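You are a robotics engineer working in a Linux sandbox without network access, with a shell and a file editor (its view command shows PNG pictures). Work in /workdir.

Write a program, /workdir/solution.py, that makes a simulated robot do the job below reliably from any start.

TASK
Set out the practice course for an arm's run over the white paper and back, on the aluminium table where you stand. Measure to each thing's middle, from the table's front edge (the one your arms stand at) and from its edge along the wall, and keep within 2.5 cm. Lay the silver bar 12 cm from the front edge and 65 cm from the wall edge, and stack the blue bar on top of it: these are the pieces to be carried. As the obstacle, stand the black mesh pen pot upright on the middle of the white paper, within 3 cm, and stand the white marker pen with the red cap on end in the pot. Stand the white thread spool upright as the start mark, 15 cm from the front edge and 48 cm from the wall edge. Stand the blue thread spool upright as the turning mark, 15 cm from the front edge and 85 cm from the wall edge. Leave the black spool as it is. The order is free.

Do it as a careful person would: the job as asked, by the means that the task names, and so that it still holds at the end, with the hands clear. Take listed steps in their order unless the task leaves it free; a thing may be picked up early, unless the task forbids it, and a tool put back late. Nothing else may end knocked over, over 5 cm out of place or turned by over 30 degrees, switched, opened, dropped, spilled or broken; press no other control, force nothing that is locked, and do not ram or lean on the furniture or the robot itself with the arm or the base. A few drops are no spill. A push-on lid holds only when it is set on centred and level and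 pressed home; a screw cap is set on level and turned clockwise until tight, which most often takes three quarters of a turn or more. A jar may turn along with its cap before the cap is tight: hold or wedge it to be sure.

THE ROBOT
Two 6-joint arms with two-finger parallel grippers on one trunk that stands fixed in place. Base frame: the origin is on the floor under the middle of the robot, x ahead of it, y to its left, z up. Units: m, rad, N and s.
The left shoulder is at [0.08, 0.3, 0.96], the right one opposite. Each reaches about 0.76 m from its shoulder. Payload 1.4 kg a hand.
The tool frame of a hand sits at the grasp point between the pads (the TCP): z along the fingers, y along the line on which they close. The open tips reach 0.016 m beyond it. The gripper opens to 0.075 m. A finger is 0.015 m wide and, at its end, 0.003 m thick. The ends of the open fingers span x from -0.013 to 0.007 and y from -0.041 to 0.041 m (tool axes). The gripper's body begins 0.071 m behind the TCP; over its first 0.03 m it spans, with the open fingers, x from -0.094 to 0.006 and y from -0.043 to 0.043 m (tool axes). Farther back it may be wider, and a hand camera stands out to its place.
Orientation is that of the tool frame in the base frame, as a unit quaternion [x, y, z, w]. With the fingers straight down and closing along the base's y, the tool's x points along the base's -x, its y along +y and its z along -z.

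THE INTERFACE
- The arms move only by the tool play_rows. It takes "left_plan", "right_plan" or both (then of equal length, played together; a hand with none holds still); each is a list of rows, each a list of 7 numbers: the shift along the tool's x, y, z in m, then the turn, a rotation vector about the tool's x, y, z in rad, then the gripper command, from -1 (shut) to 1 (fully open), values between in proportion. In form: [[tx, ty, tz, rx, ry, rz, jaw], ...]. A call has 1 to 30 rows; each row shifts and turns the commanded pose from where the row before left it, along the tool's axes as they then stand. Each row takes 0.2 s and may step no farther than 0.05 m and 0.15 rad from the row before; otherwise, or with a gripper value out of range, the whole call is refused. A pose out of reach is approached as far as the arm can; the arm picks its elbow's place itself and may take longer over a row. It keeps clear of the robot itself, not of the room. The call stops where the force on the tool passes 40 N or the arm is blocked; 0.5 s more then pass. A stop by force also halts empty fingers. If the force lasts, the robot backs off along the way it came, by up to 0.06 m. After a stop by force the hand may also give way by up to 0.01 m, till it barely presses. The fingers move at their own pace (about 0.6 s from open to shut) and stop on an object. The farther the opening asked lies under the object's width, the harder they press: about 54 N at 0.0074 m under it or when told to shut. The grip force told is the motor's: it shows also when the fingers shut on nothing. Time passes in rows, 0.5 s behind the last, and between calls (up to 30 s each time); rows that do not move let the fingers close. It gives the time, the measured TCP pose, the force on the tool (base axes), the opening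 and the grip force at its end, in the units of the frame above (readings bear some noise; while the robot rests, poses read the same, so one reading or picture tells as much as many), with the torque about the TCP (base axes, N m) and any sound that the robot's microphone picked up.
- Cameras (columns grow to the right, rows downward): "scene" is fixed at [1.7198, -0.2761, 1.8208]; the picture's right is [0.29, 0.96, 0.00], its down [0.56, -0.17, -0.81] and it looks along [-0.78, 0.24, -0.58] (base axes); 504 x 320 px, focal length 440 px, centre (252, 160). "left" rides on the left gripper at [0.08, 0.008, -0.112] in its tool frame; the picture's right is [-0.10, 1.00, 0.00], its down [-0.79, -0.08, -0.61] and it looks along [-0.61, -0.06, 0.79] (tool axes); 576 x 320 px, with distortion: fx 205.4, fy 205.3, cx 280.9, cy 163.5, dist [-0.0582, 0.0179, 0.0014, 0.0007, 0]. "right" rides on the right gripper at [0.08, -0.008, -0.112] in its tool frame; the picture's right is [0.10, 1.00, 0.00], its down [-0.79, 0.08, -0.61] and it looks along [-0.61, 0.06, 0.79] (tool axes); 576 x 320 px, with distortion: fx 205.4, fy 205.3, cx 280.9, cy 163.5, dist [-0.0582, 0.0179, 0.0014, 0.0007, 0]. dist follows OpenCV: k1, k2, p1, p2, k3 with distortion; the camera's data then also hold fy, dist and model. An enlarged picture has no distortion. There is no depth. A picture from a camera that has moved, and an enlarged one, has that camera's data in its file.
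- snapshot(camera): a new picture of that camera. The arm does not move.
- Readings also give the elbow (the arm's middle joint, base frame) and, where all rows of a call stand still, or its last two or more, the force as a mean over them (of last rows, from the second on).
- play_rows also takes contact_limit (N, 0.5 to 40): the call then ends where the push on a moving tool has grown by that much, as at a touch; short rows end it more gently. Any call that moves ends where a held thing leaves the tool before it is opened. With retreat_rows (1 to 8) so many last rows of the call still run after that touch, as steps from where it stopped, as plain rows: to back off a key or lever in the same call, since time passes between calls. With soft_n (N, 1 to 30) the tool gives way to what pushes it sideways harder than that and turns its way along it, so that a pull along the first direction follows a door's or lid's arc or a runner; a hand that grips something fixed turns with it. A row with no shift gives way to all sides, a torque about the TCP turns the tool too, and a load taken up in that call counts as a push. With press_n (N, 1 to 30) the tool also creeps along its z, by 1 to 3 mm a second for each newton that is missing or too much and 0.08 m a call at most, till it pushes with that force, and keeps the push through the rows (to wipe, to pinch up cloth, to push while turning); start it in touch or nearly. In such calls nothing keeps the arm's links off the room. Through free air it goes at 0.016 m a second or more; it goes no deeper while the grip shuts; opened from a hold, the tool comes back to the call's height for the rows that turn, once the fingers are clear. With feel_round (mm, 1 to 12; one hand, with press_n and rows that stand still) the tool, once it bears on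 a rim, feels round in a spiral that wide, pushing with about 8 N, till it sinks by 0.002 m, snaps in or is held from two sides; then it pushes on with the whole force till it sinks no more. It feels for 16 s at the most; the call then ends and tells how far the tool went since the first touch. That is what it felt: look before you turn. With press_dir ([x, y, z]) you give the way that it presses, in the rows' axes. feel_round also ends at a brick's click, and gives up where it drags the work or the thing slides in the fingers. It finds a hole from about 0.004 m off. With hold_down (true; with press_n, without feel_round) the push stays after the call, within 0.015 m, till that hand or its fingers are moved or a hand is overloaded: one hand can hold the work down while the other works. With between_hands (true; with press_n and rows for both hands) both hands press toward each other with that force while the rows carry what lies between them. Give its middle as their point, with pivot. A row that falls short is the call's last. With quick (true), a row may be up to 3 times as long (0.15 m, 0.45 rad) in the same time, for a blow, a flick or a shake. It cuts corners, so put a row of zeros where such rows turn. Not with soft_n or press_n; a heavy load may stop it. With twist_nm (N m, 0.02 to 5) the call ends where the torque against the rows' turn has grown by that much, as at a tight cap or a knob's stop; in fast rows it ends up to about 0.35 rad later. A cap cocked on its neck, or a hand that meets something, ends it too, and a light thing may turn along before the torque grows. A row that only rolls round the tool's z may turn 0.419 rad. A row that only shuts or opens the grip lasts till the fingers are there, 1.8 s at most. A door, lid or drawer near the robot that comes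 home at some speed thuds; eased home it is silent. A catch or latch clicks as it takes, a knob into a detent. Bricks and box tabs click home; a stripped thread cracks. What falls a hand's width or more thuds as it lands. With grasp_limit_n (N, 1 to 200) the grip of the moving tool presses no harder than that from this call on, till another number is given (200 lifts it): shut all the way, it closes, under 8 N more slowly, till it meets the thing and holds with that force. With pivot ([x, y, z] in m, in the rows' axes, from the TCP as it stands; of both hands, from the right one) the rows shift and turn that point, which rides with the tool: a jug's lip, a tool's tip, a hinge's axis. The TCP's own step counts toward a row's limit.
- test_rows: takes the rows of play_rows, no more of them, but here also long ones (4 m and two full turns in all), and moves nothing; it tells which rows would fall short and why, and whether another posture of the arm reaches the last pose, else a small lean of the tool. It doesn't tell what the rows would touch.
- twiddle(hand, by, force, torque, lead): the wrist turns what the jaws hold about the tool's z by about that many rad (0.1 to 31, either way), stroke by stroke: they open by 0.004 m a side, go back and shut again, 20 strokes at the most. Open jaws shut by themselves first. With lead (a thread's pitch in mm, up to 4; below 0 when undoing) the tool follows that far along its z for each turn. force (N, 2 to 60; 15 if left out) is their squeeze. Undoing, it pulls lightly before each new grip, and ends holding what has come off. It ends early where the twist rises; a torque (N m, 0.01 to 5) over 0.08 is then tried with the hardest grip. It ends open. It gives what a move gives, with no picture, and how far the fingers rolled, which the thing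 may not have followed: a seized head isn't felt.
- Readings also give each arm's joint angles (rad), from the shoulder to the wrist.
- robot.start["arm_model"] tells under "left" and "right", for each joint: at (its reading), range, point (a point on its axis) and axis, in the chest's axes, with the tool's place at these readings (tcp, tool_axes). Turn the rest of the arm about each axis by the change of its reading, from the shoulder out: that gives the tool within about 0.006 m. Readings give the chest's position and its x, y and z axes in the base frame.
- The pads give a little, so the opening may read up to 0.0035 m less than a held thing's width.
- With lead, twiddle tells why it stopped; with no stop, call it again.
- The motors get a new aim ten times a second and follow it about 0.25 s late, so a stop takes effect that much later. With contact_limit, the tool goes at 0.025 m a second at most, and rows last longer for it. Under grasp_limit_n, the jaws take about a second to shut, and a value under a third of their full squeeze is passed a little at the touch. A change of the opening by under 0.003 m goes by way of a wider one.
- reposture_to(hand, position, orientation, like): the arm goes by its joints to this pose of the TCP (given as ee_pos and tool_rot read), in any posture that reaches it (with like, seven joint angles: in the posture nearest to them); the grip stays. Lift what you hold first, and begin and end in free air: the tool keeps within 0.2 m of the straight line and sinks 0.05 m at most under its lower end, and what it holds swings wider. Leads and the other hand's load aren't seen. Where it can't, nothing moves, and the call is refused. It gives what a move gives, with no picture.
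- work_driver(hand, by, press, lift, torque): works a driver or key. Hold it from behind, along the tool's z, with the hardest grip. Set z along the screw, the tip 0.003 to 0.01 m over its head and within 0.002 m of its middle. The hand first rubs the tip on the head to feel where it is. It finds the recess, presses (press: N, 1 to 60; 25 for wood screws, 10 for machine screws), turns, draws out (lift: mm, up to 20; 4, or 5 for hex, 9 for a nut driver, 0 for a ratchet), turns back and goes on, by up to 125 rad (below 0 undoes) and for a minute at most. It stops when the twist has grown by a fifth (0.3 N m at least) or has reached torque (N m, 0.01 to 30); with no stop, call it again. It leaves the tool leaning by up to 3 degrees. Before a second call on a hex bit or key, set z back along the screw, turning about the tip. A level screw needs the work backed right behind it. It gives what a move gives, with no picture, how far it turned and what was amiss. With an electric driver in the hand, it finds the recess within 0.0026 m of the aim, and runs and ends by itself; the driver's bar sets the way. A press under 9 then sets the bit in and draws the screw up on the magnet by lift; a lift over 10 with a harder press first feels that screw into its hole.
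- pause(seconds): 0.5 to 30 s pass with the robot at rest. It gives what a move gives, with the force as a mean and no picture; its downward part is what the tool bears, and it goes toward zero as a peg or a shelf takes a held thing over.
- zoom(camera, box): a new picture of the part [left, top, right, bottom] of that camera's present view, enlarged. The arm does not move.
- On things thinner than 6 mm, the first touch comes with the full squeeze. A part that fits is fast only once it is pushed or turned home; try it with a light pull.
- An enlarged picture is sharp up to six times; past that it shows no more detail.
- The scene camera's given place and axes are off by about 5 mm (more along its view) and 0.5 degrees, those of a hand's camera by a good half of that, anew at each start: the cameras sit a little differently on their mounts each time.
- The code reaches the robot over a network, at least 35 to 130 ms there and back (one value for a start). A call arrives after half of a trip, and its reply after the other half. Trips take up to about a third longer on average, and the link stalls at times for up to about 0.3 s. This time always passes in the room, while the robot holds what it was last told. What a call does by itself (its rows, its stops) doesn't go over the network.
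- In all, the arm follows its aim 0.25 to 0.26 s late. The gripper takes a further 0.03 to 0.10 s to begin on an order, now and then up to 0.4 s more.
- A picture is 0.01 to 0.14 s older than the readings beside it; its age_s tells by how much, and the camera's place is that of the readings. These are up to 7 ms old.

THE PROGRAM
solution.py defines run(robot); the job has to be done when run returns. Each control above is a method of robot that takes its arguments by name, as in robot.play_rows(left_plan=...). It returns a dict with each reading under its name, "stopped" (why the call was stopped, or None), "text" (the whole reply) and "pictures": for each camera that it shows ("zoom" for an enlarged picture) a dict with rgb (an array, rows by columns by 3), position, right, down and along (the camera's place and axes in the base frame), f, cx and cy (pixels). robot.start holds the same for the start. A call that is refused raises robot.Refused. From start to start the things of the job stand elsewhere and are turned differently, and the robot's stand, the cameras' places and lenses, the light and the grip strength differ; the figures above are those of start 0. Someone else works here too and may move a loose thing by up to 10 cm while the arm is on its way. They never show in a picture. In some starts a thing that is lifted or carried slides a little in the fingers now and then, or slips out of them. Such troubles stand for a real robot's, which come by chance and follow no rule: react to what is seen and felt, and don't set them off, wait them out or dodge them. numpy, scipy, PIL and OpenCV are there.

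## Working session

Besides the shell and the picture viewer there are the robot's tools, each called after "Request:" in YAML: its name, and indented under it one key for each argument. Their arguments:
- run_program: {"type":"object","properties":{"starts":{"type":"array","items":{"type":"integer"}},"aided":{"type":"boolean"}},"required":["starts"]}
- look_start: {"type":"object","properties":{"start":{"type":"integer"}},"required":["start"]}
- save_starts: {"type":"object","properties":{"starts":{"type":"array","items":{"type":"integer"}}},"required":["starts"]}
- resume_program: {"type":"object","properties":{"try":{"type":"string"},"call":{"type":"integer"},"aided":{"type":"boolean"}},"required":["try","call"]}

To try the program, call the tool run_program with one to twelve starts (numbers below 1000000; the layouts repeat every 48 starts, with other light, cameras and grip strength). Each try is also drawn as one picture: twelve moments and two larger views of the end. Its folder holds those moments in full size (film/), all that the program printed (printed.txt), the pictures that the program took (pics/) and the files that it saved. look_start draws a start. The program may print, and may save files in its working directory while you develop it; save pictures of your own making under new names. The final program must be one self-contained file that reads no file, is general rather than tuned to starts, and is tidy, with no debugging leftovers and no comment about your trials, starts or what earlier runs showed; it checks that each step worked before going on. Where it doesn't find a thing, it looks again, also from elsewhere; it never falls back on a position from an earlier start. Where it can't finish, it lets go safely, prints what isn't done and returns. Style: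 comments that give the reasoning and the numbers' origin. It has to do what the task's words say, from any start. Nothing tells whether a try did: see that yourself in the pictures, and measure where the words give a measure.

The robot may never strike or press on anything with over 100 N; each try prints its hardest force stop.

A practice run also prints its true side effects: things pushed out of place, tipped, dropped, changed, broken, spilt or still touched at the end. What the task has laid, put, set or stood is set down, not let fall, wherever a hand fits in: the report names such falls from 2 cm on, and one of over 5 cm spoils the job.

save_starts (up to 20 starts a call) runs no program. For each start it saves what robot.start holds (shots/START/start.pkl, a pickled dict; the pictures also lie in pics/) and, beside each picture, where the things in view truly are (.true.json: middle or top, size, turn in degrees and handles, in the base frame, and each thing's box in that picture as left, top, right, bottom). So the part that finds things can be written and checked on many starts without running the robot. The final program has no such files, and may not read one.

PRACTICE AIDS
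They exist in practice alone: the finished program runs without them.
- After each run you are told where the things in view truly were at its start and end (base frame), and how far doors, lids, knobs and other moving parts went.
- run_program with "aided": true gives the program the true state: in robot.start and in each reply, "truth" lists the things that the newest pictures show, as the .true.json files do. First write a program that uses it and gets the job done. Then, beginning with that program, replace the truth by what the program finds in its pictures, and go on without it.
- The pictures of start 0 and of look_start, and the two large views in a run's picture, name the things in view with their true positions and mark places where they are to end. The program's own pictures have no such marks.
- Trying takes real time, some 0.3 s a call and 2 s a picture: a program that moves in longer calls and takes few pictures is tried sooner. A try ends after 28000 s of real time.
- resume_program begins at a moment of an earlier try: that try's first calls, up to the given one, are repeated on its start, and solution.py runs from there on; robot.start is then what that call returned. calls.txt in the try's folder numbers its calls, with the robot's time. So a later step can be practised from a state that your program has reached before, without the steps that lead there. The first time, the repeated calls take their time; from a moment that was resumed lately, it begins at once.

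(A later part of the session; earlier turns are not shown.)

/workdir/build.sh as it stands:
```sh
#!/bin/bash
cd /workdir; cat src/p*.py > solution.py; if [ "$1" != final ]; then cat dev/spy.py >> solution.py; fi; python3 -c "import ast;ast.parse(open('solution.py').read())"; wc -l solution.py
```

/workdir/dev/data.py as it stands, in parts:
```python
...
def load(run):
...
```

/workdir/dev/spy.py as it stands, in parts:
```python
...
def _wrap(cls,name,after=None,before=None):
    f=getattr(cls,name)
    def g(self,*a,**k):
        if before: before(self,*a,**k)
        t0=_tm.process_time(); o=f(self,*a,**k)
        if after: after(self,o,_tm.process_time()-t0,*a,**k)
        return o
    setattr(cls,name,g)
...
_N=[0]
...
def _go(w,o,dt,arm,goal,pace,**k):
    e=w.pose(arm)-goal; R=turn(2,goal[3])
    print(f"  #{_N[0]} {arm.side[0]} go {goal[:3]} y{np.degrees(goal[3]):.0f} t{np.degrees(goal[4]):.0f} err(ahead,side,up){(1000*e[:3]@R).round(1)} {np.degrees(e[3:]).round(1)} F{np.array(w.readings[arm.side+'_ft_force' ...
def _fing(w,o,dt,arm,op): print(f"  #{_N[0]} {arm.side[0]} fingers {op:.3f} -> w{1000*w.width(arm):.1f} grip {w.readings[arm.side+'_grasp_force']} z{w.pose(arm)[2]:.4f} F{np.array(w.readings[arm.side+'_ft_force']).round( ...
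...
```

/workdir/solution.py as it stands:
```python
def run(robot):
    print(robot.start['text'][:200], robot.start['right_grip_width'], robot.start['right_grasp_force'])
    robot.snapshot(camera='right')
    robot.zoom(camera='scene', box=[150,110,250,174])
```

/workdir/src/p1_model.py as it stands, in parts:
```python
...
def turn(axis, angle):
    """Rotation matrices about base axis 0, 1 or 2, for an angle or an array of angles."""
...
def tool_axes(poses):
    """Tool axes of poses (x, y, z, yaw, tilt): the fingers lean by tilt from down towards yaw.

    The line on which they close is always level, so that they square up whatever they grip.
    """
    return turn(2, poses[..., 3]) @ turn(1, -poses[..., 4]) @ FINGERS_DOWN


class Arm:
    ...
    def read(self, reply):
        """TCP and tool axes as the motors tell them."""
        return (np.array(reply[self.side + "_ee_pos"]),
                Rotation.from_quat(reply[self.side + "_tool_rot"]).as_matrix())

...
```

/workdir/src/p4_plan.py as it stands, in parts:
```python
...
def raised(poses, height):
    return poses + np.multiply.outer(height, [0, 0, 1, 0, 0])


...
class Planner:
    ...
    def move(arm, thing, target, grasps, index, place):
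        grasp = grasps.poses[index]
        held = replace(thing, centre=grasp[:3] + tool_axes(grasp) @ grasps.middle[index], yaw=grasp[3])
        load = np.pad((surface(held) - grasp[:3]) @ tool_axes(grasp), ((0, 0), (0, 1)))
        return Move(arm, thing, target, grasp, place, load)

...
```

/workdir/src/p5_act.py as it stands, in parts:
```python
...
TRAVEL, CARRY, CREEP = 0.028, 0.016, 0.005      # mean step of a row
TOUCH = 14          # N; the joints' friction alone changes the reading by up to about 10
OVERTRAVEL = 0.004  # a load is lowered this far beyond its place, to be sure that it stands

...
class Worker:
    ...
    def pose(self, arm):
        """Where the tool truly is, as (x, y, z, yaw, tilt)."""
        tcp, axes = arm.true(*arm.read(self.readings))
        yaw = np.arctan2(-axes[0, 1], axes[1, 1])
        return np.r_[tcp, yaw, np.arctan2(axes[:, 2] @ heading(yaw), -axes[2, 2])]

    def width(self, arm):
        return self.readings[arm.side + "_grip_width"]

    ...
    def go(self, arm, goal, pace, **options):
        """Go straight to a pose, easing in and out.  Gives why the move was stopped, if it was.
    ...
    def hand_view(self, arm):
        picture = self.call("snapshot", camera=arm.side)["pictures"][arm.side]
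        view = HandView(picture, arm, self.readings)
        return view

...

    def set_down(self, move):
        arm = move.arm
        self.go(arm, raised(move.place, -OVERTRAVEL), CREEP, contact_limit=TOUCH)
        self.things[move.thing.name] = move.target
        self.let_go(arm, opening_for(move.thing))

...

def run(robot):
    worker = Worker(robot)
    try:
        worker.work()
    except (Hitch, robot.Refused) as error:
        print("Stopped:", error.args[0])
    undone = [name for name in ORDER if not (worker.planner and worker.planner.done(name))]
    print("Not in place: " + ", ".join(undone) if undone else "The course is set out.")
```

Request:
resume_program:
  try: "008_start5"
  call: 226
  aided: true

```text
start 5: the program ran to its end; ended at 266 s after 2 calls; force stops 0; side effects: none; picture: runs/009_start5/film.png
truly, at the start (base frame, m): raw aluminium bar middle [0.676, 0.01, 0.863], turned -87.0 degrees; aluminium table top top [0.822, 0.046, 0.85], turned -90.0 degrees; finished anodised bar middle [0.575, 0.304, 0.862], turned 111.0 degrees; pen pot middle [0.643, -0.212, 0.899], turned -178.0 degrees; sheet of paper middle [0.668, 0.002, 0.85]; marker pen middle [0.427, 0.14, 0.859], turned 58.0 degrees; part-used thread spool middle [0.423, -0.143, 0.895], turned -49.0 degrees; part-used thread spool middle [0.442, -0.267, 0.895], turned -46.0 degrees; thread spool middle [0.597, 0.395, 0.895], turned -90.0 degrees; power lead middle [0.586, -0.651, 0.836]
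truly, at the end (base frame, m): raw aluminium bar middle [0.432, -0.004, 0.862], turned -90.0 degrees; aluminium table top top [0.822, 0.046, 0.85], turned -90.0 degrees; finished anodised bar middle [0.436, -0.007, 0.887], turned 92.0 degrees; pen pot middle [0.631, -0.225, 0.899], turned -165.0 degrees; sheet of paper middle [0.663, 0.001, 0.85]; marker pen middle [0.397, 0.1, 0.859], turned -44.0 degrees; part-used thread spool middle [0.454, 0.163, 0.895], turned -10.0 degrees; part-used thread spool middle [0.442, -0.267, 0.895], turned -46.0 degrees
time: 266.0
left_ee_pos: [0.1694, 0.4658, 1.0338]
left_tool_rot: [-0.483, 0.866, 0.048, 0.12]
left_ft_force: [0.1, 0.4, 0.3]
left_ft_torque: [-0.02, 0.0, -0.03]
left_grip_width: 0.0748
left_grasp_forc 0.0 36.6
```

```bash
cd /workdir; ls runs/009_start5 runs/009_start5/pics runs/009_start5/film; cat runs/009_start5/calls.txt | tail -8; cat runs/009_start5/printed.txt
```

```text
runs/009_start5:
calls.txt
film
film.png
pics
printed.txt
solution.py

runs/009_start5/film:
00_0s.png
01_19s.png
02_34s.png
03_64s.png
04_83s.png
05_105s.png
06_117s.png
07_142s.png
08_168s.png
09_202s.png
10_225s.png
11_266s.png

runs/009_start5/pics:
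257_right.json
257_right.png
258_zoom.json
258_zoom.png
221 259.5 s play_rows
222 260.5 s play_rows
223 261.9 s play_rows
224 263.2 s play_rows
225 264.2 s play_rows
226 266.0 s play_rows
227 266.1 s snapshot
228 266.2 s zoom
time: 266.0
left_ee_pos: [0.1694, 0.4658, 1.0338]
left_tool_rot: [-0.483, 0.866, 0.048, 0.12]
left_ft_force: [0.1, 0.4, 0.3]
left_ft_torque: [-0.02, 0.0, -0.03]
left_grip_width: 0.0748
left_grasp_forc 0.0 36.6
```

View /workdir/runs/009_start5/film.png

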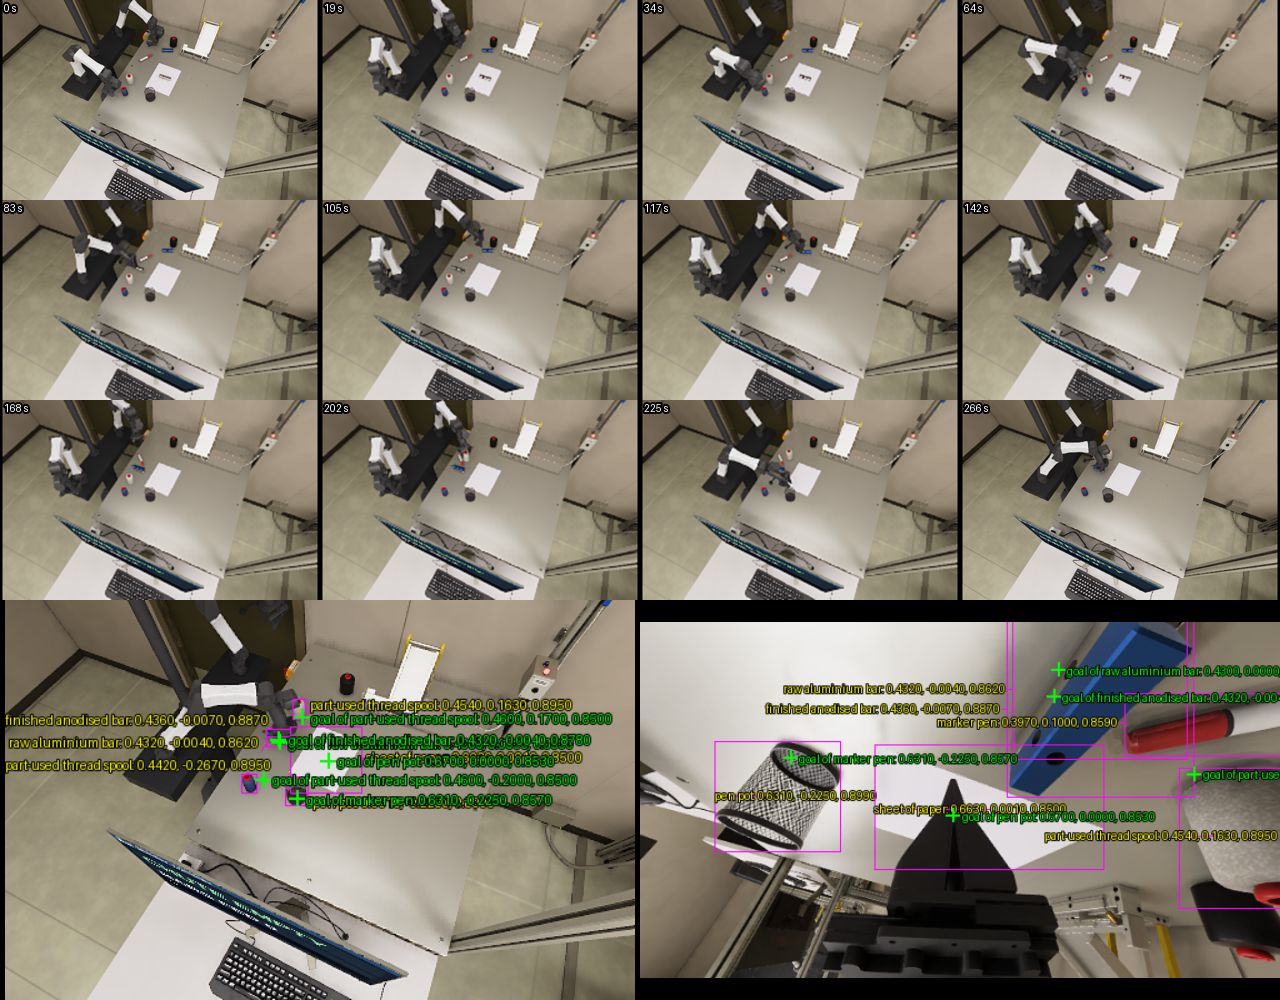

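```bash
cd /workdir; python3 - <<'E'
import re
p='src/p5_act.py'; s=open(p).read()
s=s.replace('''        self.go(arm, raised(move.place, -OVERTRAVEL), CREEP, contact_limit=TOUCH)
        self.things''','''        self.lower(arm, move.place)
        self.things''')
s=s.replace('''    def set_down(self, move):
''','''    def lower(self, arm, place):
        """Lower the load till it stands.  Gives how far above its place it did so."""
        refusals = 0
        for _ in range(7):
            before = self.pose(arm)[2]
            stopped = self.go(arm, raised(place, -OVERTRAVEL), CREEP, contact_limit=TOUCH)
            height = self.pose(arm)[2]
            refusals = refusals + 1 if before - height < 0.002 else 0
            if height < place[2] + 0.001 or self.readings[arm.side + "_ft_force"][2] > BORNE or refusals > 2:
                break
        return height - place[2]

    def set_down(self, move):
''')
s=s.replace('''OVERTRAVEL = 0.004 ''','''BORNE = 5.5
OVERTRAVEL = 0.004 ''')
open(p,'w').write(s)
p='dev/spy.py'; s=open(p).read()
s=s.replace('''w{1000*w.width(arm):.1f}",o or '',k or '')''','''w{1000*w.width(arm):.1f} g{w.readings[arm.side+'_grasp_force']:.0f}",(o or '')[:70],'CL' if k else '')''')
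s=s.replace('''def run(robot):
''','''_TN={'silver bar':'raw aluminium bar','blue bar':'finished anodised bar','pot':'pen pot','marker':'marker pen','white spool':'part-used thread spool','blue spool':'part-used thread spool'}
def _peek(w,m,tag):
    if 'truth' not in w.readings: return
    v=w.hand_view(m.arm); tr=w.readings.get('truth'); 
    tr=tr if isinstance(tr,list) else sum([x if isinstance(x,list) else [x] for x in tr.values()],[])
    c=[t for t in tr if isinstance(t,dict) and t.get('name')==_TN[m.thing.name]]
    p=w.pose(m.arm); A=turn(2,p[3])
    if not c: print(f"  #{_N[0]} PEEK {tag} none",str(tr)[:0]); return
    t=min(c,key=lambda t:np.linalg.norm(np.array(t['middle'])-p[:3]))
    exp=tool_axes(p)@((m.thing.centre-m.grasp[:3])@tool_axes(m.grasp))
    print(f"  #{_N[0]} PEEK {tag} off(ahead,side,up) {(1000*(np.array(t['middle'])-p[:3]-exp)@A).round(1)}",{k:v for k,v in t.items() if k not in('name','middle','box','size')})
_wrap(Worker,'pick_up',lambda w,o,dt,m:_peek(w,m,'gripped'))
_wrap(Worker,'set_down',before=lambda w,m:_peek(w,m,'above'))
_wrap(Worker,'let_go',before=lambda w,a,op:_peek(w,_W['m'],'lowered'))
_wrap(Worker,'carry_out',before=lambda w,m:_W.update(m=m))
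def run(robot):
''')
open(p,'w').write(s)
E
./build.sh; python3 - <<'E'
import pickle
L=pickle.load(open('/workdir/runs/008_start5/log.pkl','rb'))
for n,tool,k,o,_ in L:
    if tool=='snapshot' and n==45: print(o.keys()); print(o.get('truth'))
E
```

```text
1609 solution.py
dict_keys(['stopped', 'text', 'taken', 'truth'])
[{'name': 'raw aluminium bar', 'centre': [0.676, 0.01, 0.863], 'size': [0.025, 0.105, 0.025], 'yaw': -87.0, 'tilt': 0, 'foot_top_z': [0.85, 0.875]}, {'name': 'aluminium table top', 'top': [0.822, 0.046, 0.85], 'size': [1.196, 1.019], 'yaw': -90.0}, {'name': 'finished anodised bar', 'centre': [0.575, 0.304, 0.862], 'size': [0.025, 0.105, 0.025], 'yaw': 111.0, 'tilt': 0, 'foot_top_z': [0.85, 0.875]}, {'name': 'pen pot', 'centre': [0.643, -0.212, 0.899], 'size': [0.08, 0.08, 0.098], 'yaw': -178.0, 'tilt': 0, 'foot_top_z': [0.85, 0.948]}, {'name': 'sheet of paper', 'centre': [0.668, 0.002, 0.85], 'corners': [[0.775, -0.138, 0.85], [0.777, 0.141, 0.85], [0.561, 0.142, 0.85], [0.559, -0.137, 0.85]], 'top_z': 0.85}, {'name': 'marker pen', 'centre': [0.427, 0.14, 0.859], 'size': [0.135, 0.02, 0.018], 'yaw': 58.0, 'tilt': 0, 'foot_top_z': [0.85, 0.868]}, {'name': 'part-used thread spool', 'centre': [0.423, -0.143, 0.895], 'size': [0.057, 0.057, 0.09], 'yaw': -49.0, 'tilt': 0, 'foot_top_z': [0.85, 0.94]}, {'name': 'part-used thread spool', 'centre': [0.442, -0.267, 0.895], 'size': [0.045, 0.045, 0.09], 'yaw': -46.0, 'tilt': 0, 'foot_top_z': [0.85, 0.94]}, {'name': 'thread spool', 'centre': [0.597, 0.395, 0.895], 'size': [0.071, 0.071, 0.09], 'yaw': -90.0, 'tilt': 0, 'foot_top_z': [0.85, 0.94]}]
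```

```bash
cd /workdir; sed -i "s/t\['middle'\]/t['centre']/g; s/('name','middle','box','size')/('name','centre','box','size')/" dev/spy.py; ./build.sh
```

```text
1609 solution.py
```

Request:
run_program:
  starts: [0,1,2,3,4,6,7,8,9,10,11,12]
  aided: true

```text
start 0: the program ran to its end; ended at 204 s after 164 calls; force stops 0; side effects: none; picture: runs/010_start0/film.png
truly, at the start (base frame, m): raw aluminium bar middle [0.712, 0.091, 0.863], turned -88.0 degrees; aluminium table top top [0.871, 0.146, 0.85], turned -90.0 degrees; finished anodised bar middle [0.688, 0.397, 0.862], turned 64.0 degrees; pen pot middle [0.743, -0.13, 0.899], turned 177.0 degrees; sheet of paper middle [0.718, 0.102, 0.85]; marker pen middle [0.501, 0.274, 0.859], turned -155.0 degrees; part-used thread spool middle [0.464, -0.03, 0.895], turned 70.0 degrees; part-used thread spool middle [0.479, -0.347, 0.895], turned 0.0 degrees; computer plug middle [0.43, -0.55, 0.838], turned -90.0 degrees; thread spool middle [0.647, 0.495, 0.895], turned -90.0 degrees; power lead middle [0.636, -0.551, 0.836]
truly, at the end (base frame, m): raw aluminium bar middle [0.481, 0.091, 0.862], turned -90.0 degrees; aluminium table top top [0.871, 0.146, 0.85], turned -90.0 degrees; finished anodised bar middle [0.484, 0.091, 0.887], turned 90.0 degrees; pen pot middle [0.743, -0.13, 0.899], turned 177.0 degrees; sheet of paper middle [0.716, 0.101, 0.85]; marker pen middle [0.453, 0.326, 0.859], turned 67.0 degrees; part-used thread spool middle [0.464, -0.03, 0.895], turned 70.0 degrees; part-used thread spool middle [0.479, -0.347, 0.895], turned 0.0 degrees; computer plug middle [0.43, -0.55, 0.838], turned -90.0 degrees; thread spool middle [0.647, 0.495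, 0.895], turned -90.0 degrees
truly, parts that move: main switch turns from 0 (shut) to 90 (open) degrees: 90 at the start, 90 to 90 on the way, 90 at the end; feeder ram slides from 0 (shut) to 124 (open) mm: 0 at the start, 0 to 0 on the way, 0 at the end
Stopped: the left arm stays 0.104 m off its aim
Not in place: white spool, pot, blue spool, marker

start 1: the program ran to its end; ended at 364 s after 359 calls; force stops 0; side effects: none; picture: runs/010_start1/film.png
truly, at the start (base frame, m): raw aluminium bar middle [0.667, 0.05, 0.863], turned -87.0 degrees; aluminium table top top [0.822, 0.096, 0.85], turned -90.0 degrees; finished anodised bar middle [0.544, 0.287, 0.862], turned 40.0 degrees; pen pot middle [0.598, -0.197, 0.899], turned -89.0 degrees; sheet of paper middle [0.668, 0.052, 0.85]; marker pen middle [0.381, 0.201, 0.859], turned -148.0 degrees; part-used thread spool middle [0.41, -0.114, 0.895], turned 13.0 degrees; part-used thread spool middle [0.468, -0.236, 0.895], turned -15.0 degrees; thread spool middle [0.597, 0.445, 0.895], turned -90.0 degrees; computer plug middle [0.38, -0.6, 0.838], turned -90.0 degrees; power lead middle [0.586, -0.601, 0.836]
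truly, at the end (base frame, m): raw aluminium bar middle [0.431, 0.043, 0.862], turned -90.0 degrees; aluminium table top top [0.822, 0.096, 0.85], turned -90.0 degrees; finished anodised bar middle [0.428, 0.04, 0.887], turned 90.0 degrees; pen pot middle [0.671, 0.053, 0.899], turned -30.0 degrees; sheet of paper middle [0.66, 0.047, 0.85]; marker pen middle [0.682, 0.045, 0.919], turned -25.0 degrees; part-used thread spool middle [0.454, 0.216, 0.895], turned 51.0 degrees; part-used thread spool middle [0.458, -0.153, 0.895], turned -3.0 degrees; computer plug middle [0.38, -0.6, 0.838], turned -90.0 degrees
truly, parts that move: main switch turns from 0 (shut) to 90 (open) degrees: 90 at the start, 90 to 90 on the way, 90 at the end
The course is set out.

start 2: the program ran to its end; ended at 538 s after 483 calls; force stops 0; side effects: paper was pushed out of place; picture: runs/010_start2/film.png
truly, at the start (base frame, m): raw aluminium bar middle [0.725, 0.096, 0.863], turned -88.0 degrees; aluminium table top top [0.871, 0.146, 0.85], turned -90.0 degrees; finished anodised bar middle [0.653, 0.359, 0.862], turned -56.0 degrees; pen pot middle [0.611, -0.151, 0.899], turned -7.0 degrees; sheet of paper middle [0.718, 0.102, 0.85]; marker pen middle [0.453, 0.109, 0.859], turned -127.0 degrees; part-used thread spool middle [0.497, -0.02, 0.895], turned 162.0 degrees; part-used thread spool middle [0.575, -0.255, 0.895], turned 141.0 degrees; computer plug middle [0.43, -0.55, 0.838], turned -90.0 degrees; thread spool middle [0.647, 0.495, 0.895], turned -90.0 degrees; power lead middle [0.636, -0.551, 0.836]; keyboard lead middle [0.674, -0.603, 0.82]
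truly, at the end (base frame, m): raw aluminium bar middle [0.48, 0.084, 0.862], turned -90.0 degrees; aluminium table top top [0.871, 0.146, 0.85], turned -90.0 degrees; finished anodised bar middle [0.481, 0.08, 0.887], turned -90.0 degrees; pen pot middle [0.633, 0.136, 0.899], turned 21.0 degrees; sheet of paper middle [0.623, 0.133, 0.855]; marker pen middle [0.646, 0.13, 0.919], turned -17.0 degrees; part-used thread spool middle [0.514, 0.26, 0.895], turned -170.0 degrees; part-used thread spool middle [0.509, -0.112, 0.895], turned 159.0 degrees; computer plug middle [0.43, -0.55, 0.838], turned -90.0 degrees
truly, parts that move: main switch turns from 0 (shut) to 90 (open) degrees: 90 at the start, 90 to 90 on the way, 90 at the end; feeder ram slides from 0 (shut) to 124 (open) mm: 0 at the start, 0 to 0 on the way, 0 at the end
Trying again: no longer where it was: marker
Not in place: marker

start 3: the program ran to its end; ended at 344 s after 296 calls; force stops 0; side effects: none; picture: runs/010_start3/film.png
truly, at the start (base frame, m): raw aluminium bar middle [0.67, 0.096, 0.863], turned -87.0 degrees; aluminium table top top [0.822, 0.146, 0.85], turned -90.0 degrees; finished anodised bar middle [0.557, 0.392, 0.862], turned -83.0 degrees; pen pot middle [0.559, -0.186, 0.899], turned -172.0 degrees; sheet of paper middle [0.668, 0.102, 0.85]; marker pen middle [0.423, 0.233, 0.859], turned 70.0 degrees; part-used thread spool middle [0.432, -0.074, 0.895], turned 25.0 degrees; part-used thread spool middle [0.448, -0.351, 0.895], turned -12.0 degrees; computer plug middle [0.38, -0.55, 0.838], turned -90.0 degrees; thread spool middle [0.597, 0.495, 0.895], turned -90.0 degrees; main switch middle [0.22, 0.58, 0.748], turned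 to 90.0 degrees (shut 0.0, open 90.0); power lead middle [0.586, -0.551, 0.836]; keyboard lead middle [0.624, -0.603, 0.82]
truly, at the end (base frame, m): raw aluminium bar middle [0.427, 0.101, 0.862], turned -90.0 degrees; aluminium table top top [0.822, 0.146, 0.85], turned -90.0 degrees; finished anodised bar middle [0.429, 0.101, 0.887], turned -90.0 degrees; pen pot middle [0.661, 0.106, 0.899], turned -153.0 degrees; sheet of paper middle [0.662, 0.103, 0.85]; marker pen middle [0.669, 0.101, 0.918], turned -20.0 degrees; part-used thread spool middle [0.455, 0.269, 0.895], turned 66.0 degrees; part-used thread spool middle [0.459, -0.103, 0.895], turned 22.0 degrees; computer plug middle [0.38, -0.55, 0.838], turned -90.0 degrees; main switch middle [0.22, 0.58, 0.748], turned to 90.0 degrees (shut 0.0, open 90.0)
truly, parts that move: main switch turns from 0 (shut) to 90 (open) degrees: 90 at the start, 90 to 90 on the way, 90 at the end; feeder ram slides from 0 (shut) to 124 (open) mm: 0 at the start, 0 to 0 on the way, 0 at the end; escape key slides from 0 (shut) to 3 (open) mm: -0 at the start, -0 to -0 on the way, -0 at the end
Trying again: no longer where it was: pot
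The course is set out.

start 4: the program ran to its end; ended at 397 s after 450 calls; force stops 0; side effects: none; picture: runs/010_start4/film.png
truly, at the start (base frame, m): raw aluminium bar middle [0.679, 0.007, 0.863], turned -87.0 degrees; aluminium table top top [0.822, 0.046, 0.85], turned -90.0 degrees; finished anodised bar middle [0.558, 0.302, 0.862], turned 63.0 degrees; pen pot middle [0.724, -0.278, 0.899], turned 180.0 degrees; sheet of paper middle [0.668, 0.002, 0.85]; marker pen middle [0.396, 0.226, 0.859], turned -64.0 degrees; part-used thread spool middle [0.409, -0.186, 0.895], turned -156.0 degrees; part-used thread spool middle [0.476, -0.367, 0.895], turned -55.0 degrees; thread spool middle [0.597, 0.395, 0.895], turned -90.0 degrees
truly, at the end (base frame, m): raw aluminium bar middle [0.431, 0.004, 0.862], turned -90.0 degrees; aluminium table top top [0.822, 0.046, 0.85], turned -90.0 degrees; finished anodised bar middle [0.434, 0.003, 0.887], turned 90.0 degrees; pen pot middle [0.665, 0.007, 0.899], turned -132.0 degrees; sheet of paper middle [0.661, 0.003, 0.85]; marker pen middle [0.677, 0.0, 0.92], turned -25.0 degrees; part-used thread spool middle [0.462, 0.174, 0.895], turned -127.0 degrees; part-used thread spool middle [0.464, -0.2, 0.895], turned -31.0 degrees; computer plug middle [0.38, -0.65, 0.838], turned -90.0 degrees
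truly, parts that move: main switch turns from 0 (shut) to 90 (open) degrees: 90 at the start, 90 to 90 on the way, 90 at the end; feeder ram slides from 0 (shut) to 124 (open) mm: 0 at the start, 0 to 0 on the way, 0 at the end
Trying again: the left arm was stopped: stopped in row 2 (left hand): the held thing left the tool; the commanded pose is now the measured one
Trying again: no longer where it was: white spool
The course is set out.

start 6: the program ran to its end; ended at 378 s after 309 calls; force stops 0; side effects: none; picture: runs/010_start6/film.png
truly, at the start (base frame, m): raw aluminium bar middle [0.663, 0.104, 0.863], turned -88.0 degrees; aluminium table top top [0.822, 0.146, 0.85], turned -90.0 degrees; finished anodised bar middle [0.608, 0.304, 0.862], turned 141.0 degrees; pen pot middle [0.681, -0.122, 0.899], turned -6.0 degrees; sheet of paper middle [0.668, 0.102, 0.85]; marker pen middle [0.473, 0.206, 0.859], turned -91.0 degrees; part-used thread spool middle [0.411, -0.128, 0.895], turned 35.0 degrees; part-used thread spool middle [0.467, -0.346, 0.895], turned -102.0 degrees; computer plug middle [0.38, -0.55, 0.838], turned -90.0 degrees; thread spool middle [0.597, 0.495, 0.895], turned -90.0 degrees; power lead middle [0.586, -0.551, 0.836]; keyboard lead middle [0.624, -0.603, 0.82]
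truly, at the end (base frame, m): raw aluminium bar middle [0.435, 0.089, 0.862], turned -90.0 degrees; aluminium table top top [0.822, 0.146, 0.85], turned -90.0 degrees; finished anodised bar middle [0.439, 0.089, 0.887], turned 92.0 degrees; pen pot middle [0.664, 0.106, 0.899], turned -24.0 degrees; sheet of paper middle [0.662, 0.104, 0.85]; marker pen middle [0.675, 0.099, 0.919], turned -22.0 degrees; part-used thread spool middle [0.459, 0.261, 0.895], turned 80.0 degrees; part-used thread spool middle [0.464, -0.108, 0.895], turned -70.0 degrees; computer plug middle [0.38, -0.55, 0.838], turned -90.0 degrees
truly, parts that move: main switch turns from 0 (shut) to 90 (open) degrees: 90 at the start, 90 to 90 on the way, 90 at the end; feeder ram slides from 0 (shut) to 124 (open) mm: 0 at the start, 0 to 0 on the way, 0 at the end; escape key slides from 0 (shut) to 3 (open) mm: -0 at the start, -0 to -0 on the way, -0 at the end
The course is set out.

start 7: the program ran to its end; ended at 299 s after 237 calls; force stops 0; side effects: none; picture: runs/010_start7/film.png
truly, at the start (base frame, m): raw aluminium bar middle [0.676, 0.11, 0.863], turned -87.0 degrees; aluminium table top top [0.822, 0.146, 0.85], turned -90.0 degrees; finished anodised bar middle [0.628, 0.282, 0.862], turned 67.0 degrees; pen pot middle [0.566, -0.111, 0.899], turned 92.0 degrees; sheet of paper middle [0.668, 0.102, 0.85]; marker pen middle [0.496, 0.325, 0.859], turned 147.0 degrees; part-used thread spool middle [0.417, -0.093, 0.895], turned 95.0 degrees; part-used thread spool middle [0.473, -0.322, 0.895], turned 168.0 degrees; computer plug middle [0.38, -0.55, 0.838], turned -90.0 degrees; thread spool middle [0.597, 0.495, 0.895], turned -90.0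 degrees; power lead middle [0.586, -0.551, 0.836]; keyboard lead middle [0.624, -0.603, 0.82]
truly, at the end (base frame, m): raw aluminium bar middle [0.429, 0.1, 0.862], turned -91.0 degrees; aluminium table top top [0.822, 0.146, 0.85], turned -90.0 degrees; finished anodised bar middle [0.429, 0.1, 0.887], turned 90.0 degrees; pen pot middle [0.663, 0.096, 0.899], turned 119.0 degrees; sheet of paper middle [0.668, 0.1, 0.85]; marker pen middle [0.459, 0.387, 0.859], turned -45.0 degrees; part-used thread spool middle [0.456, 0.27, 0.895], turned 138.0 degrees; part-used thread spool middle [0.463, -0.098, 0.895], turned -162.0 degrees; thread spool middle [0.597, 0.495, 0.895], turned -90.0 degrees; computer plug middle [0.38, -0.55, 0.838], turned -90.0 degrees
truly, parts that move: main switch turns from 0 (shut) to 90 (open) degrees: 90 at the start, 90 to 90 on the way, 90 at the end; feeder ram slides from 0 (shut) to 124 (open) mm: 0 at the start, 0 to 0 on the way, 0 at the end
Stopped: the left arm stays 0.104 m off its aim
Not in place: marker

start 8: the program ran to its end; ended at 140 s after 122 calls; force stops 0; side effects: none; picture: runs/010_start8/film.png
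truly, at the start (base frame, m): raw aluminium bar middle [0.666, 0.099, 0.863], turned -87.0 degrees; aluminium table top top [0.822, 0.146, 0.85], turned -90.0 degrees; finished anodised bar middle [0.607, 0.369, 0.862], turned -19.0 degrees; pen pot middle [0.597, -0.18, 0.899], turned 0.0 degrees; sheet of paper middle [0.668, 0.102, 0.85]; marker pen middle [0.435, 0.181, 0.859], turned 158.0 degrees; part-used thread spool middle [0.396, -0.024, 0.895], turned -109.0 degrees; part-used thread spool middle [0.444, -0.297, 0.895], turned 44.0 degrees; thread spool middle [0.597, 0.495, 0.895], turned -90.0 degrees; power lead middle [0.586, -0.551, 0.836]; keyboard lead middle [0.624, -0.603, 0.82]
truly, at the end (base frame, m): raw aluminium bar middle [0.432, 0.088, 0.862], turned -91.0 degrees; aluminium table top top [0.822, 0.146, 0.85], turned -90.0 degrees; finished anodised bar middle [0.607, 0.369, 0.862], turned -19.0 degrees; pen pot middle [0.597, -0.18, 0.899], turned 0.0 degrees; sheet of paper middle [0.661, 0.105, 0.85]; marker pen middle [0.435, 0.181, 0.859], turned 158.0 degrees; part-used thread spool middle [0.396, -0.024, 0.895], turned -109.0 degrees; part-used thread spool middle [0.444, -0.297, 0.895], turned 44.0 degrees; thread spool middle [0.597, 0.495, 0.895], turned -90.0 degrees; computer plug middle [0.38, -0.55, 0.838], turned -90.0 degrees
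truly, parts that move: main switch turns from 0 (shut) to 90 (open) degrees: 90 at the start, 90 to 90 on the way, 90 at the end; feeder ram slides from 0 (shut) to 124 (open) mm: 0 at the start, 0 to 0 on the way, 0 at the end
Trying again: no longer where it was: silver bar
Trying again: no longer where it was: blue bar
Stopped: the left arm stays 0.020 m off its aim
Not in place: blue bar, white spool, pot, blue spool, marker

start 9: the program ran to its end; ended at 407 s after 347 calls; force stops 0; side effects: none; picture: runs/010_start9/film.png
truly, at the start (base frame, m): raw aluminium bar middle [0.669, 0.098, 0.863], turned -87.0 degrees; aluminium table top top [0.822, 0.146, 0.85], turned -90.0 degrees; finished anodised bar middle [0.595, 0.355, 0.862], turned -77.0 degrees; pen pot middle [0.7, -0.131, 0.899], turned 107.0 degrees; sheet of paper middle [0.668, 0.102, 0.85]; marker pen middle [0.483, 0.167, 0.859], turned 19.0 degrees; part-used thread spool middle [0.405, -0.078, 0.895], turned -13.0 degrees; part-used thread spool middle [0.463, -0.167, 0.895], turned -42.0 degrees; computer plug middle [0.38, -0.55, 0.838], turned -90.0 degrees; thread spool middle [0.597, 0.495, 0.895], turned -90.0 degrees; power lead middle [0.586, -0.551, 0.836]; keyboard lead middle [0.624, -0.603, 0.82]
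truly, at the end (base frame, m): raw aluminium bar middle [0.431, 0.097, 0.862], turned -88.0 degrees; aluminium table top top [0.822, 0.146, 0.85], turned -90.0 degrees; finished anodised bar middle [0.435, 0.094, 0.887], turned -88.0 degrees; pen pot middle [0.644, 0.107, 0.899], turned 132.0 degrees; sheet of paper middle [0.637, 0.114, 0.85]; marker pen middle [0.65, 0.107, 0.915], turned -26.0 degrees; part-used thread spool middle [0.459, 0.267, 0.895], turned 31.0 degrees; part-used thread spool middle [0.461, -0.101, 0.895], turned -47.0 degrees; computer plug middle [0.38, -0.55, 0.838], turned -90.0 degrees
truly, parts that move: main switch turns from 0 (shut) to 90 (open) degrees: 90 at the start, 90 to 90 on the way, 90 at the end; feeder ram slides from 0 (shut) to 124 (open) mm: 0 at the start, 0 to 0 on the way, 0 at the end
Trying again: the left arm was stopped: stopped in row 2 (left hand): the held thing left the tool; the commanded pose is now the measured one
The course is set out.

start 10: the program ran to its end; ended at 324 s after 308 calls; force stops 0; side effects: none; picture: runs/010_start10/film.png
truly, at the start (base frame, m): raw aluminium bar middle [0.676, 0.11, 0.863], turned -87.0 degrees; aluminium table top top [0.822, 0.146, 0.85], turned -90.0 degrees; finished anodised bar middle [0.652, 0.313, 0.862], turned -65.0 degrees; pen pot middle [0.698, -0.101, 0.899], turned 88.0 degrees; sheet of paper middle [0.668, 0.102, 0.85]; marker pen middle [0.447, 0.304, 0.859], turned 16.0 degrees; part-used thread spool middle [0.393, -0.084, 0.895], turned -76.0 degrees; part-used thread spool middle [0.45, -0.242, 0.895], turned 137.0 degrees; computer plug middle [0.38, -0.55, 0.838], turned -90.0 degrees; thread spool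 middle [0.597, 0.495, 0.895], turned -90.0 degrees; power lead middle [0.586, -0.551, 0.836]; keyboard lead middle [0.624, -0.603, 0.82]
truly, at the end (base frame, m): raw aluminium bar middle [0.432, 0.106, 0.862], turned -90.0 degrees; aluminium table top top [0.822, 0.146, 0.85], turned -90.0 degrees; finished anodised bar middle [0.436, 0.107, 0.887], turned -91.0 degrees; pen pot middle [0.656, 0.095, 0.899], turned 47.0 degrees; sheet of paper middle [0.656, 0.102, 0.85]; marker pen middle [0.674, 0.088, 0.921], turned -31.0 degrees; part-used thread spool middle [0.468, 0.272, 0.895], turned -30.0 degrees; part-used thread spool middle [0.46, -0.096, 0.895], turned 155.0 degrees; computer plug middle [0.38, -0.55, 0.838], turned -90.0 degrees; thread spool middle [0.597, 0.495, 0.895], turned -90.0 degrees
truly, parts that move: main switch turns from 0 (shut) to 90 (open) degrees: 90 at the start, 90 to 90 on the way, 90 at the end; feeder ram slides from 0 (shut) to 124 (open) mm: 0 at the start, 0 to 0 on the way, 0 at the end
The course is set out.

start 11: the program ran to its end; ended at 305 s after 235 calls; force stops 0; side effects: pen pot tipped; picture: runs/010_start11/film.png
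truly, at the start (base frame, m): raw aluminium bar middle [0.668, 0.096, 0.863], turned -87.0 degrees; aluminium table top top [0.822, 0.146, 0.85], turned -90.0 degrees; finished anodised bar middle [0.585, 0.362, 0.862], turned -63.0 degrees; pen pot middle [0.582, -0.187, 0.899], turned -173.0 degrees; sheet of paper middle [0.668, 0.102, 0.85]; marker pen middle [0.431, 0.158, 0.859], turned -162.0 degrees; part-used thread spool middle [0.404, -0.024, 0.895], turned -115.0 degrees; part-used thread spool middle [0.433, -0.249, 0.895], turned 110.0 degrees; computer plug middle [0.38, -0.55, 0.838], turned -90.0 degrees; thread spool middle [0.597, 0.495, 0.895], turned -90.0 degrees; main switch middle [0.22, 0.58, 0.748], turned to 90.0 degrees (shut 0.0, open 90.0); power lead middle [0.586, -0.551, 0.836]; keyboard lead middle [0.624, -0.603, 0.82]
truly, at the end (base frame, m): raw aluminium bar middle [0.428, 0.097, 0.862], turned -89.0 degrees; aluminium table top top [0.822, 0.146, 0.85], turned -90.0 degrees; finished anodised bar middle [0.428, 0.097, 0.887], turned -90.0 degrees; pen pot middle [0.803, 0.053, 0.89], turned -57.0 degrees; sheet of paper middle [0.659, 0.103, 0.85]; marker pen middle [0.431, 0.158, 0.859], turned -162.0 degrees; part-used thread spool middle [0.459, 0.266, 0.895], turned -77.0 degrees; part-used thread spool middle [0.46, -0.101, 0.895], turned 129.0 degrees; computer plug middle [0.38, -0.55, 0.838], turned -90.0 degrees; main switch middle [0.22, 0.58, 0.748], turned to 90.0 degrees (shut 0.0, open 90.0)
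truly, parts that move: main switch turns from 0 (shut) to 90 (open) degrees: 90 at the start, 90 to 90 on the way, 90 at the end; feeder ram slides from 0 (shut) to 124 (open) mm: 0 at the start, 0 to 0 on the way, 0 at the end
Not in place: pot, marker

start 12: the program ran to its end; ended at 699 s after 457 calls; force stops 0; side effects: none; picture: runs/010_start12/film.png
truly, at the start (base frame, m): raw aluminium bar middle [0.665, 0.145, 0.863], turned -88.0 degrees; aluminium table top top [0.822, 0.196, 0.85], turned -90.0 degrees; finished anodised bar middle [0.607, 0.39, 0.862], turned -149.0 degrees; pen pot middle [0.594, -0.071, 0.899], turned 177.0 degrees; sheet of paper middle [0.668, 0.152, 0.85]; marker pen middle [0.357, 0.14, 0.859], turned -150.0 degrees; part-used thread spool middle [0.409, 0.024, 0.895], turned -87.0 degrees; part-used thread spool middle [0.454, -0.241, 0.895], turned 74.0 degrees; computer plug middle [0.38, -0.5, 0.838], turned -90.0 degrees; thread spool middle [0.597, 0.545, 0.895], turned -90.0 degrees; power lead middle [0.586, -0.501, 0.836]; keyboard lead middle [0.624, -0.553, 0.82]
truly, at the end (base frame, m): raw aluminium bar middle [0.423, 0.153, 0.862], turned -91.0 degrees; aluminium table top top [0.822, 0.196, 0.85], turned -90.0 degrees; finished anodised bar middle [0.427, 0.152, 0.887], turned -92.0 degrees; pen pot middle [0.669, 0.144, 0.899], turned -161.0 degrees; sheet of paper middle [0.669, 0.144, 0.85]; marker pen middle [0.675, 0.145, 0.915], turned 16.0 degrees; part-used thread spool middle [0.449, 0.319, 0.895], turned -42.0 degrees; part-used thread spool middle [0.448, -0.037, 0.895], turned 102.0 degrees; computer plug middle [0.38, -0.5, 0.838], turned -90.0 degrees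; thread spool middle [0.597, 0.545, 0.895], turned -90.0 degrees
truly, parts that move: main switch turns from 0 (shut) to 90 (open) degrees: 90 at the start, 90 to 90 on the way, 90 at the end; feeder ram slides from 0 (shut) to 124 (open) mm: 0 at the start, 0 to 0 on the way, 0 at the end
Trying again: no longer where it was: blue bar
Trying again: the left arm was stopped: stopped in row 3 (left hand): the held thing left the tool; the commanded pose is now the measured one
The course is set out.
```

```bash
cd /workdir; for s in 0 7; do echo == $s; tail -n 14 runs/010_start$s/dbg.txt | cut -c1-190; done; echo == 8;  sed -n '/MOVE/,$p' runs/010_start8/dbg.txt | grep -v " go " | cut -c1-250; tail -12 runs/010_start8/dbg.txt | cut -c1-190
```

```text
== 0
  #153 l go [0.447 0.327 0.897] y-113 t10 err(ahead,side,up)[ 0.8  0.1 -0.5] [0.  0.5] F[ 4.5  0.8 -0.4] w15.8 g54  
  #154 PEEK above off(ahead,side,up) [0.2 6.5 1.5] {'yaw': 67.0, 'tilt': 2, 'foot_top_z': [0.878, 0.898]}
  #155 l go [0.447 0.327 0.865] y-113 t10 err(ahead,side,up)[-1.3  2.2 10.5] [-0.2  0. ] F[-0.1  0.5  1.8] w15.8 g54  CL
  #156 l go [0.447 0.327 0.865] y-113 t10 err(ahead,side,up)[-1.3  0.9  2.3] [-0.3 -0.3] F[3.  1.  5.2] w15.8 g54  CL
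  #157 PEEK lowered off(ahead,side,up) [-0.7  5.5  1.7] {'yaw': 67.0, 'tilt': 2, 'foot_top_z': [0.85, 0.868]}
  #158 l fingers 0.050 -> w49.6 grip 0.0 z0.8678 F[ 0.3  0.2 -0.2]
  #159 l go [0.451 0.334 0.943] y-113 t10 err(ahead,side,up)[  5.   -2.8 -16.1] [0.  0.8] F[-0.4 -0.4 -2.7] w49.6 g0  
  #160 l go [0.451 0.334 0.943] y-113 t10 err(ahead,side,up)[-0.4  0.   3.9] [ 0.  -0.3] F[-5.4 -0.9 -2.5] w49.6 g0  
  #161 l go [0.295 0.321 1.04 ] y-113 t30 err(ahead,side,up)[-52.3  96.  -62.3] [  0.3 -15. ] F[4.  0.7 1.3] w49.6 g0  
  #162 l go [0.295 0.321 1.04 ] y-113 t30 err(ahead,side,up)[-46.6  89.  -58. ] [  0.4 -14.3] F[2.1 0.8 0.9] w49.6 g0  
  #163 l go [0.295 0.321 1.04 ] y-113 t30 err(ahead,side,up)[-41.4  82.7 -54.6] [  0.8 -13.2] F[3.5 0.  1.8] w49.6 g0  
  #164 l go [0.295 0.321 1.04 ] y-113 t30 err(ahead,side,up)[-38.7  79.7 -53.4] [  0.9 -13. ] F[5.8 0.2 1.6] w49.6 g0  
Stopped: the left arm stays 0.104 m off its aim
Not in place: white spool, pot, blue spool, marker
== 7
  #226 l go [0.42  0.424 0.897] y135 t10 err(ahead,side,up)[-0.6  0.4  0.9] [0.2 0. ] F[2.2 1.9 1.5] w15.6 g57  
  #227 PEEK above off(ahead,side,up) [ 2.6 -1.2  2.1] {'yaw': -44.0, 'tilt': 2, 'foot_top_z': [0.88, 0.9]}
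  #228 l go [0.42  0.424 0.865] y135 t10 err(ahead,side,up)[-2.4 -2.9  7.3] [-0.1 -0.5] F[0.  0.6 1. ] w15.6 g57  CL
  #229 l go [0.42  0.424 0.865] y135 t10 err(ahead,side,up)[-1.4 -1.   2. ] [ 0.  -0.4] F[3.7 1.1 5.4] w15.6 g57  CL
  #230 PEEK lowered off(ahead,side,up) [2.1 0.  2.6] {'yaw': -45.0, 'tilt': 2, 'foot_top_z': [0.849, 0.871]}
  #231 l fingers 0.050 -> w49.4 grip 0.1 z0.8675 F[ 1.1 -1.   0.4]
  #232 l go [0.426 0.419 0.942] y135 t10 err(ahead,side,up)[  1.3   2.7 -15.1] [-0.1  0.7] F[-1.2  0.7 -2.5] w49.4 g0  
  #233 l go [0.426 0.419 0.942] y135 t10 err(ahead,side,up)[0.1 0.6 1. ] [-0.1  0. ] F[-3.4 -0.9 -2.8] w49.4 g0  
  #234 l go [0.279 0.371 1.04 ] y135 t30 err(ahead,side,up)[-48.9 -97.6 -60.9] [ -0.4 -15.2] F[3.7 1.3 1.5] w49.4 g0  
  #235 l go [0.279 0.371 1.04 ] y135 t30 err(ahead,side,up)[-44.4 -90.9 -57.3] [ -0.6 -14. ] F[5.9 2.1 1. ] w49.4 g0  
  #236 l go [0.279 0.371 1.04 ] y135 t30 err(ahead,side,up)[-39.6 -84.7 -51.4] [ -0.7 -13.4] F[ 0.2  0.9 -1. ] w49.4 g0  
  #237 l go [0.279 0.371 1.04 ] y135 t30 err(ahead,side,up)[-37.8 -81.9 -50.6] [ -1.  -12.6] F[5.7 2.1 2.3] w49.4 g0  
Stopped: the left arm stays 0.104 m off its aim
Not in place: marker
== 8
#35 MOVE 0s left silver (0.357,0.639,-178) -> silver (0.120,0.650,-0) tilt 50/50 way 1 h3
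Trying again: no longer where it was: silver bar
  #48 PEEK lowered off(ahead,side,up) [ 28.4   8.8 -70.6] {'yaw': -87.0, 'tilt': 0, 'foot_top_z': [0.85, 0.875]}
  #49 l fingers 0.075 -> w74.9 grip 0.1 z0.9412 F[-4.3  2.5  0. ]
#62 MAP 0s paper(0.359,0.636) black s(0.286,0.243) blue sp(0.135,1.035) blue ba(0.298,0.370,71) marker(0.127,0.559,157) white s(0.086,0.762) pot(0.289,0.917) silver (0.358,0.639,-177) 
#62 MOVE 0s left silver (0.358,0.639,-177) -> silver (0.120,0.650,-0) tilt 50/50 way 1 h3
  #74 aim corr [0. 0. 0.] 0.0
  #81 l fingers 0.000 -> w24.8 grip 59.7 z0.8719 F[-3.2  0.5  1.4]
  #82 PEEK gripped off(ahead,side,up) [-4.8 16.8 -1.3] {'yaw': -88.0, 'tilt': 0, 'foot_top_z': [0.85, 0.875]}
  #89 PEEK above off(ahead,side,up) [-0.1  7.9  4.1] {'yaw': -91.0, 'tilt': 1, 'foot_top_z': [0.881, 0.907]}
  #92 PEEK lowered off(ahead,side,up) [-0.1  7.3  3.5] {'yaw': -91.0, 'tilt': 0, 'foot_top_z': [0.85, 0.876]}
  #93 l fingers 0.075 -> w75.4 grip 0.1 z0.8688 F[-2.6  2.5 -0.3]
#105 MAP 2s paper(0.352,0.633) black s(0.287,0.243) blue sp(0.135,1.035) blue ba(0.298,0.370,71) marker(0.127,0.559,157) white s(0.087,0.762) pot(0.289,0.917) silver (0.123,0.650,179) 
#105 MOVE 0s left blue ba(0.298,0.370,71) -> blue ba(0.123,0.650,179,top) tilt 55/55 way 2 h5
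Trying again: no longer where it was: blue bar
  #117 PEEK lowered off(ahead,side,up) [ 42.6   5.  -61.3] {'yaw': -19.0, 'tilt': 0, 'foot_top_z': [0.85, 0.875]}
  #118 l fingers 0.075 -> w75.4 grip 0.1 z0.9345 F[10.8 -1.4  2. ]
Stopped: the left arm stays 0.020 m off its aim
Not in place: blue bar, white spool, pot, blue spool, marker
#105 MAP 2s paper(0.352,0.633) black s(0.287,0.243) blue sp(0.135,1.035) blue ba(0.298,0.370,71) marker(0.127,0.559,157) white s(0.087,0.762) pot(0.289,0.917) silver (0.123,0.650,179) 
#105 MOVE 0s left blue ba(0.298,0.370,71) -> blue ba(0.123,0.650,179,top) tilt 55/55 way 2 h5
  #106 l go [0.6   0.328 0.942] y71 t55 err(ahead,side,up)[-1.6  2.2 -5.7] [-0.3 -0.8] F[12.1 -2.6  1. ] w75.4 g0  
Trying again: no longer where it was: blue bar
  #117 PEEK lowered off(ahead,side,up) [ 42.6   5.  -61.3] {'yaw': -19.0, 'tilt': 0, 'foot_top_z': [0.85, 0.875]}
  #118 l fingers 0.075 -> w75.4 grip 0.1 z0.9345 F[10.8 -1.4  2. ]
  #119 l go [0.588 0.295 1.001] y71 t54 err(ahead,side,up)[  9.    8.8 -14.3] [-0.1  0.3] F[ 7.  -2.3  1.5] w75.4 g0  
  #120 l go [0.588 0.295 1.001] y71 t54 err(ahead,side,up)[-1.  15.9 -4.2] [-0.4  0.6] F[-10.9   4.8  -3.4] w75.4 g0  
  #121 l go [0.588 0.295 1.001] y71 t54 err(ahead,side,up)[-1.  18.1 -4.2] [-0.6  0.4] F[-9.6  4.2 -4.2] w75.4 g0  
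  #122 l go [0.588 0.295 1.001] y71 t54 err(ahead,side,up)[ -1.3  17.6 -10.2] [-0.2  0.3] F[ 6.5 -2.5  2.3] w75.4 g0  
Stopped: the left arm stays 0.020 m off its aim
Not in place: blue bar, white spool, pot, blue spool, marker
```

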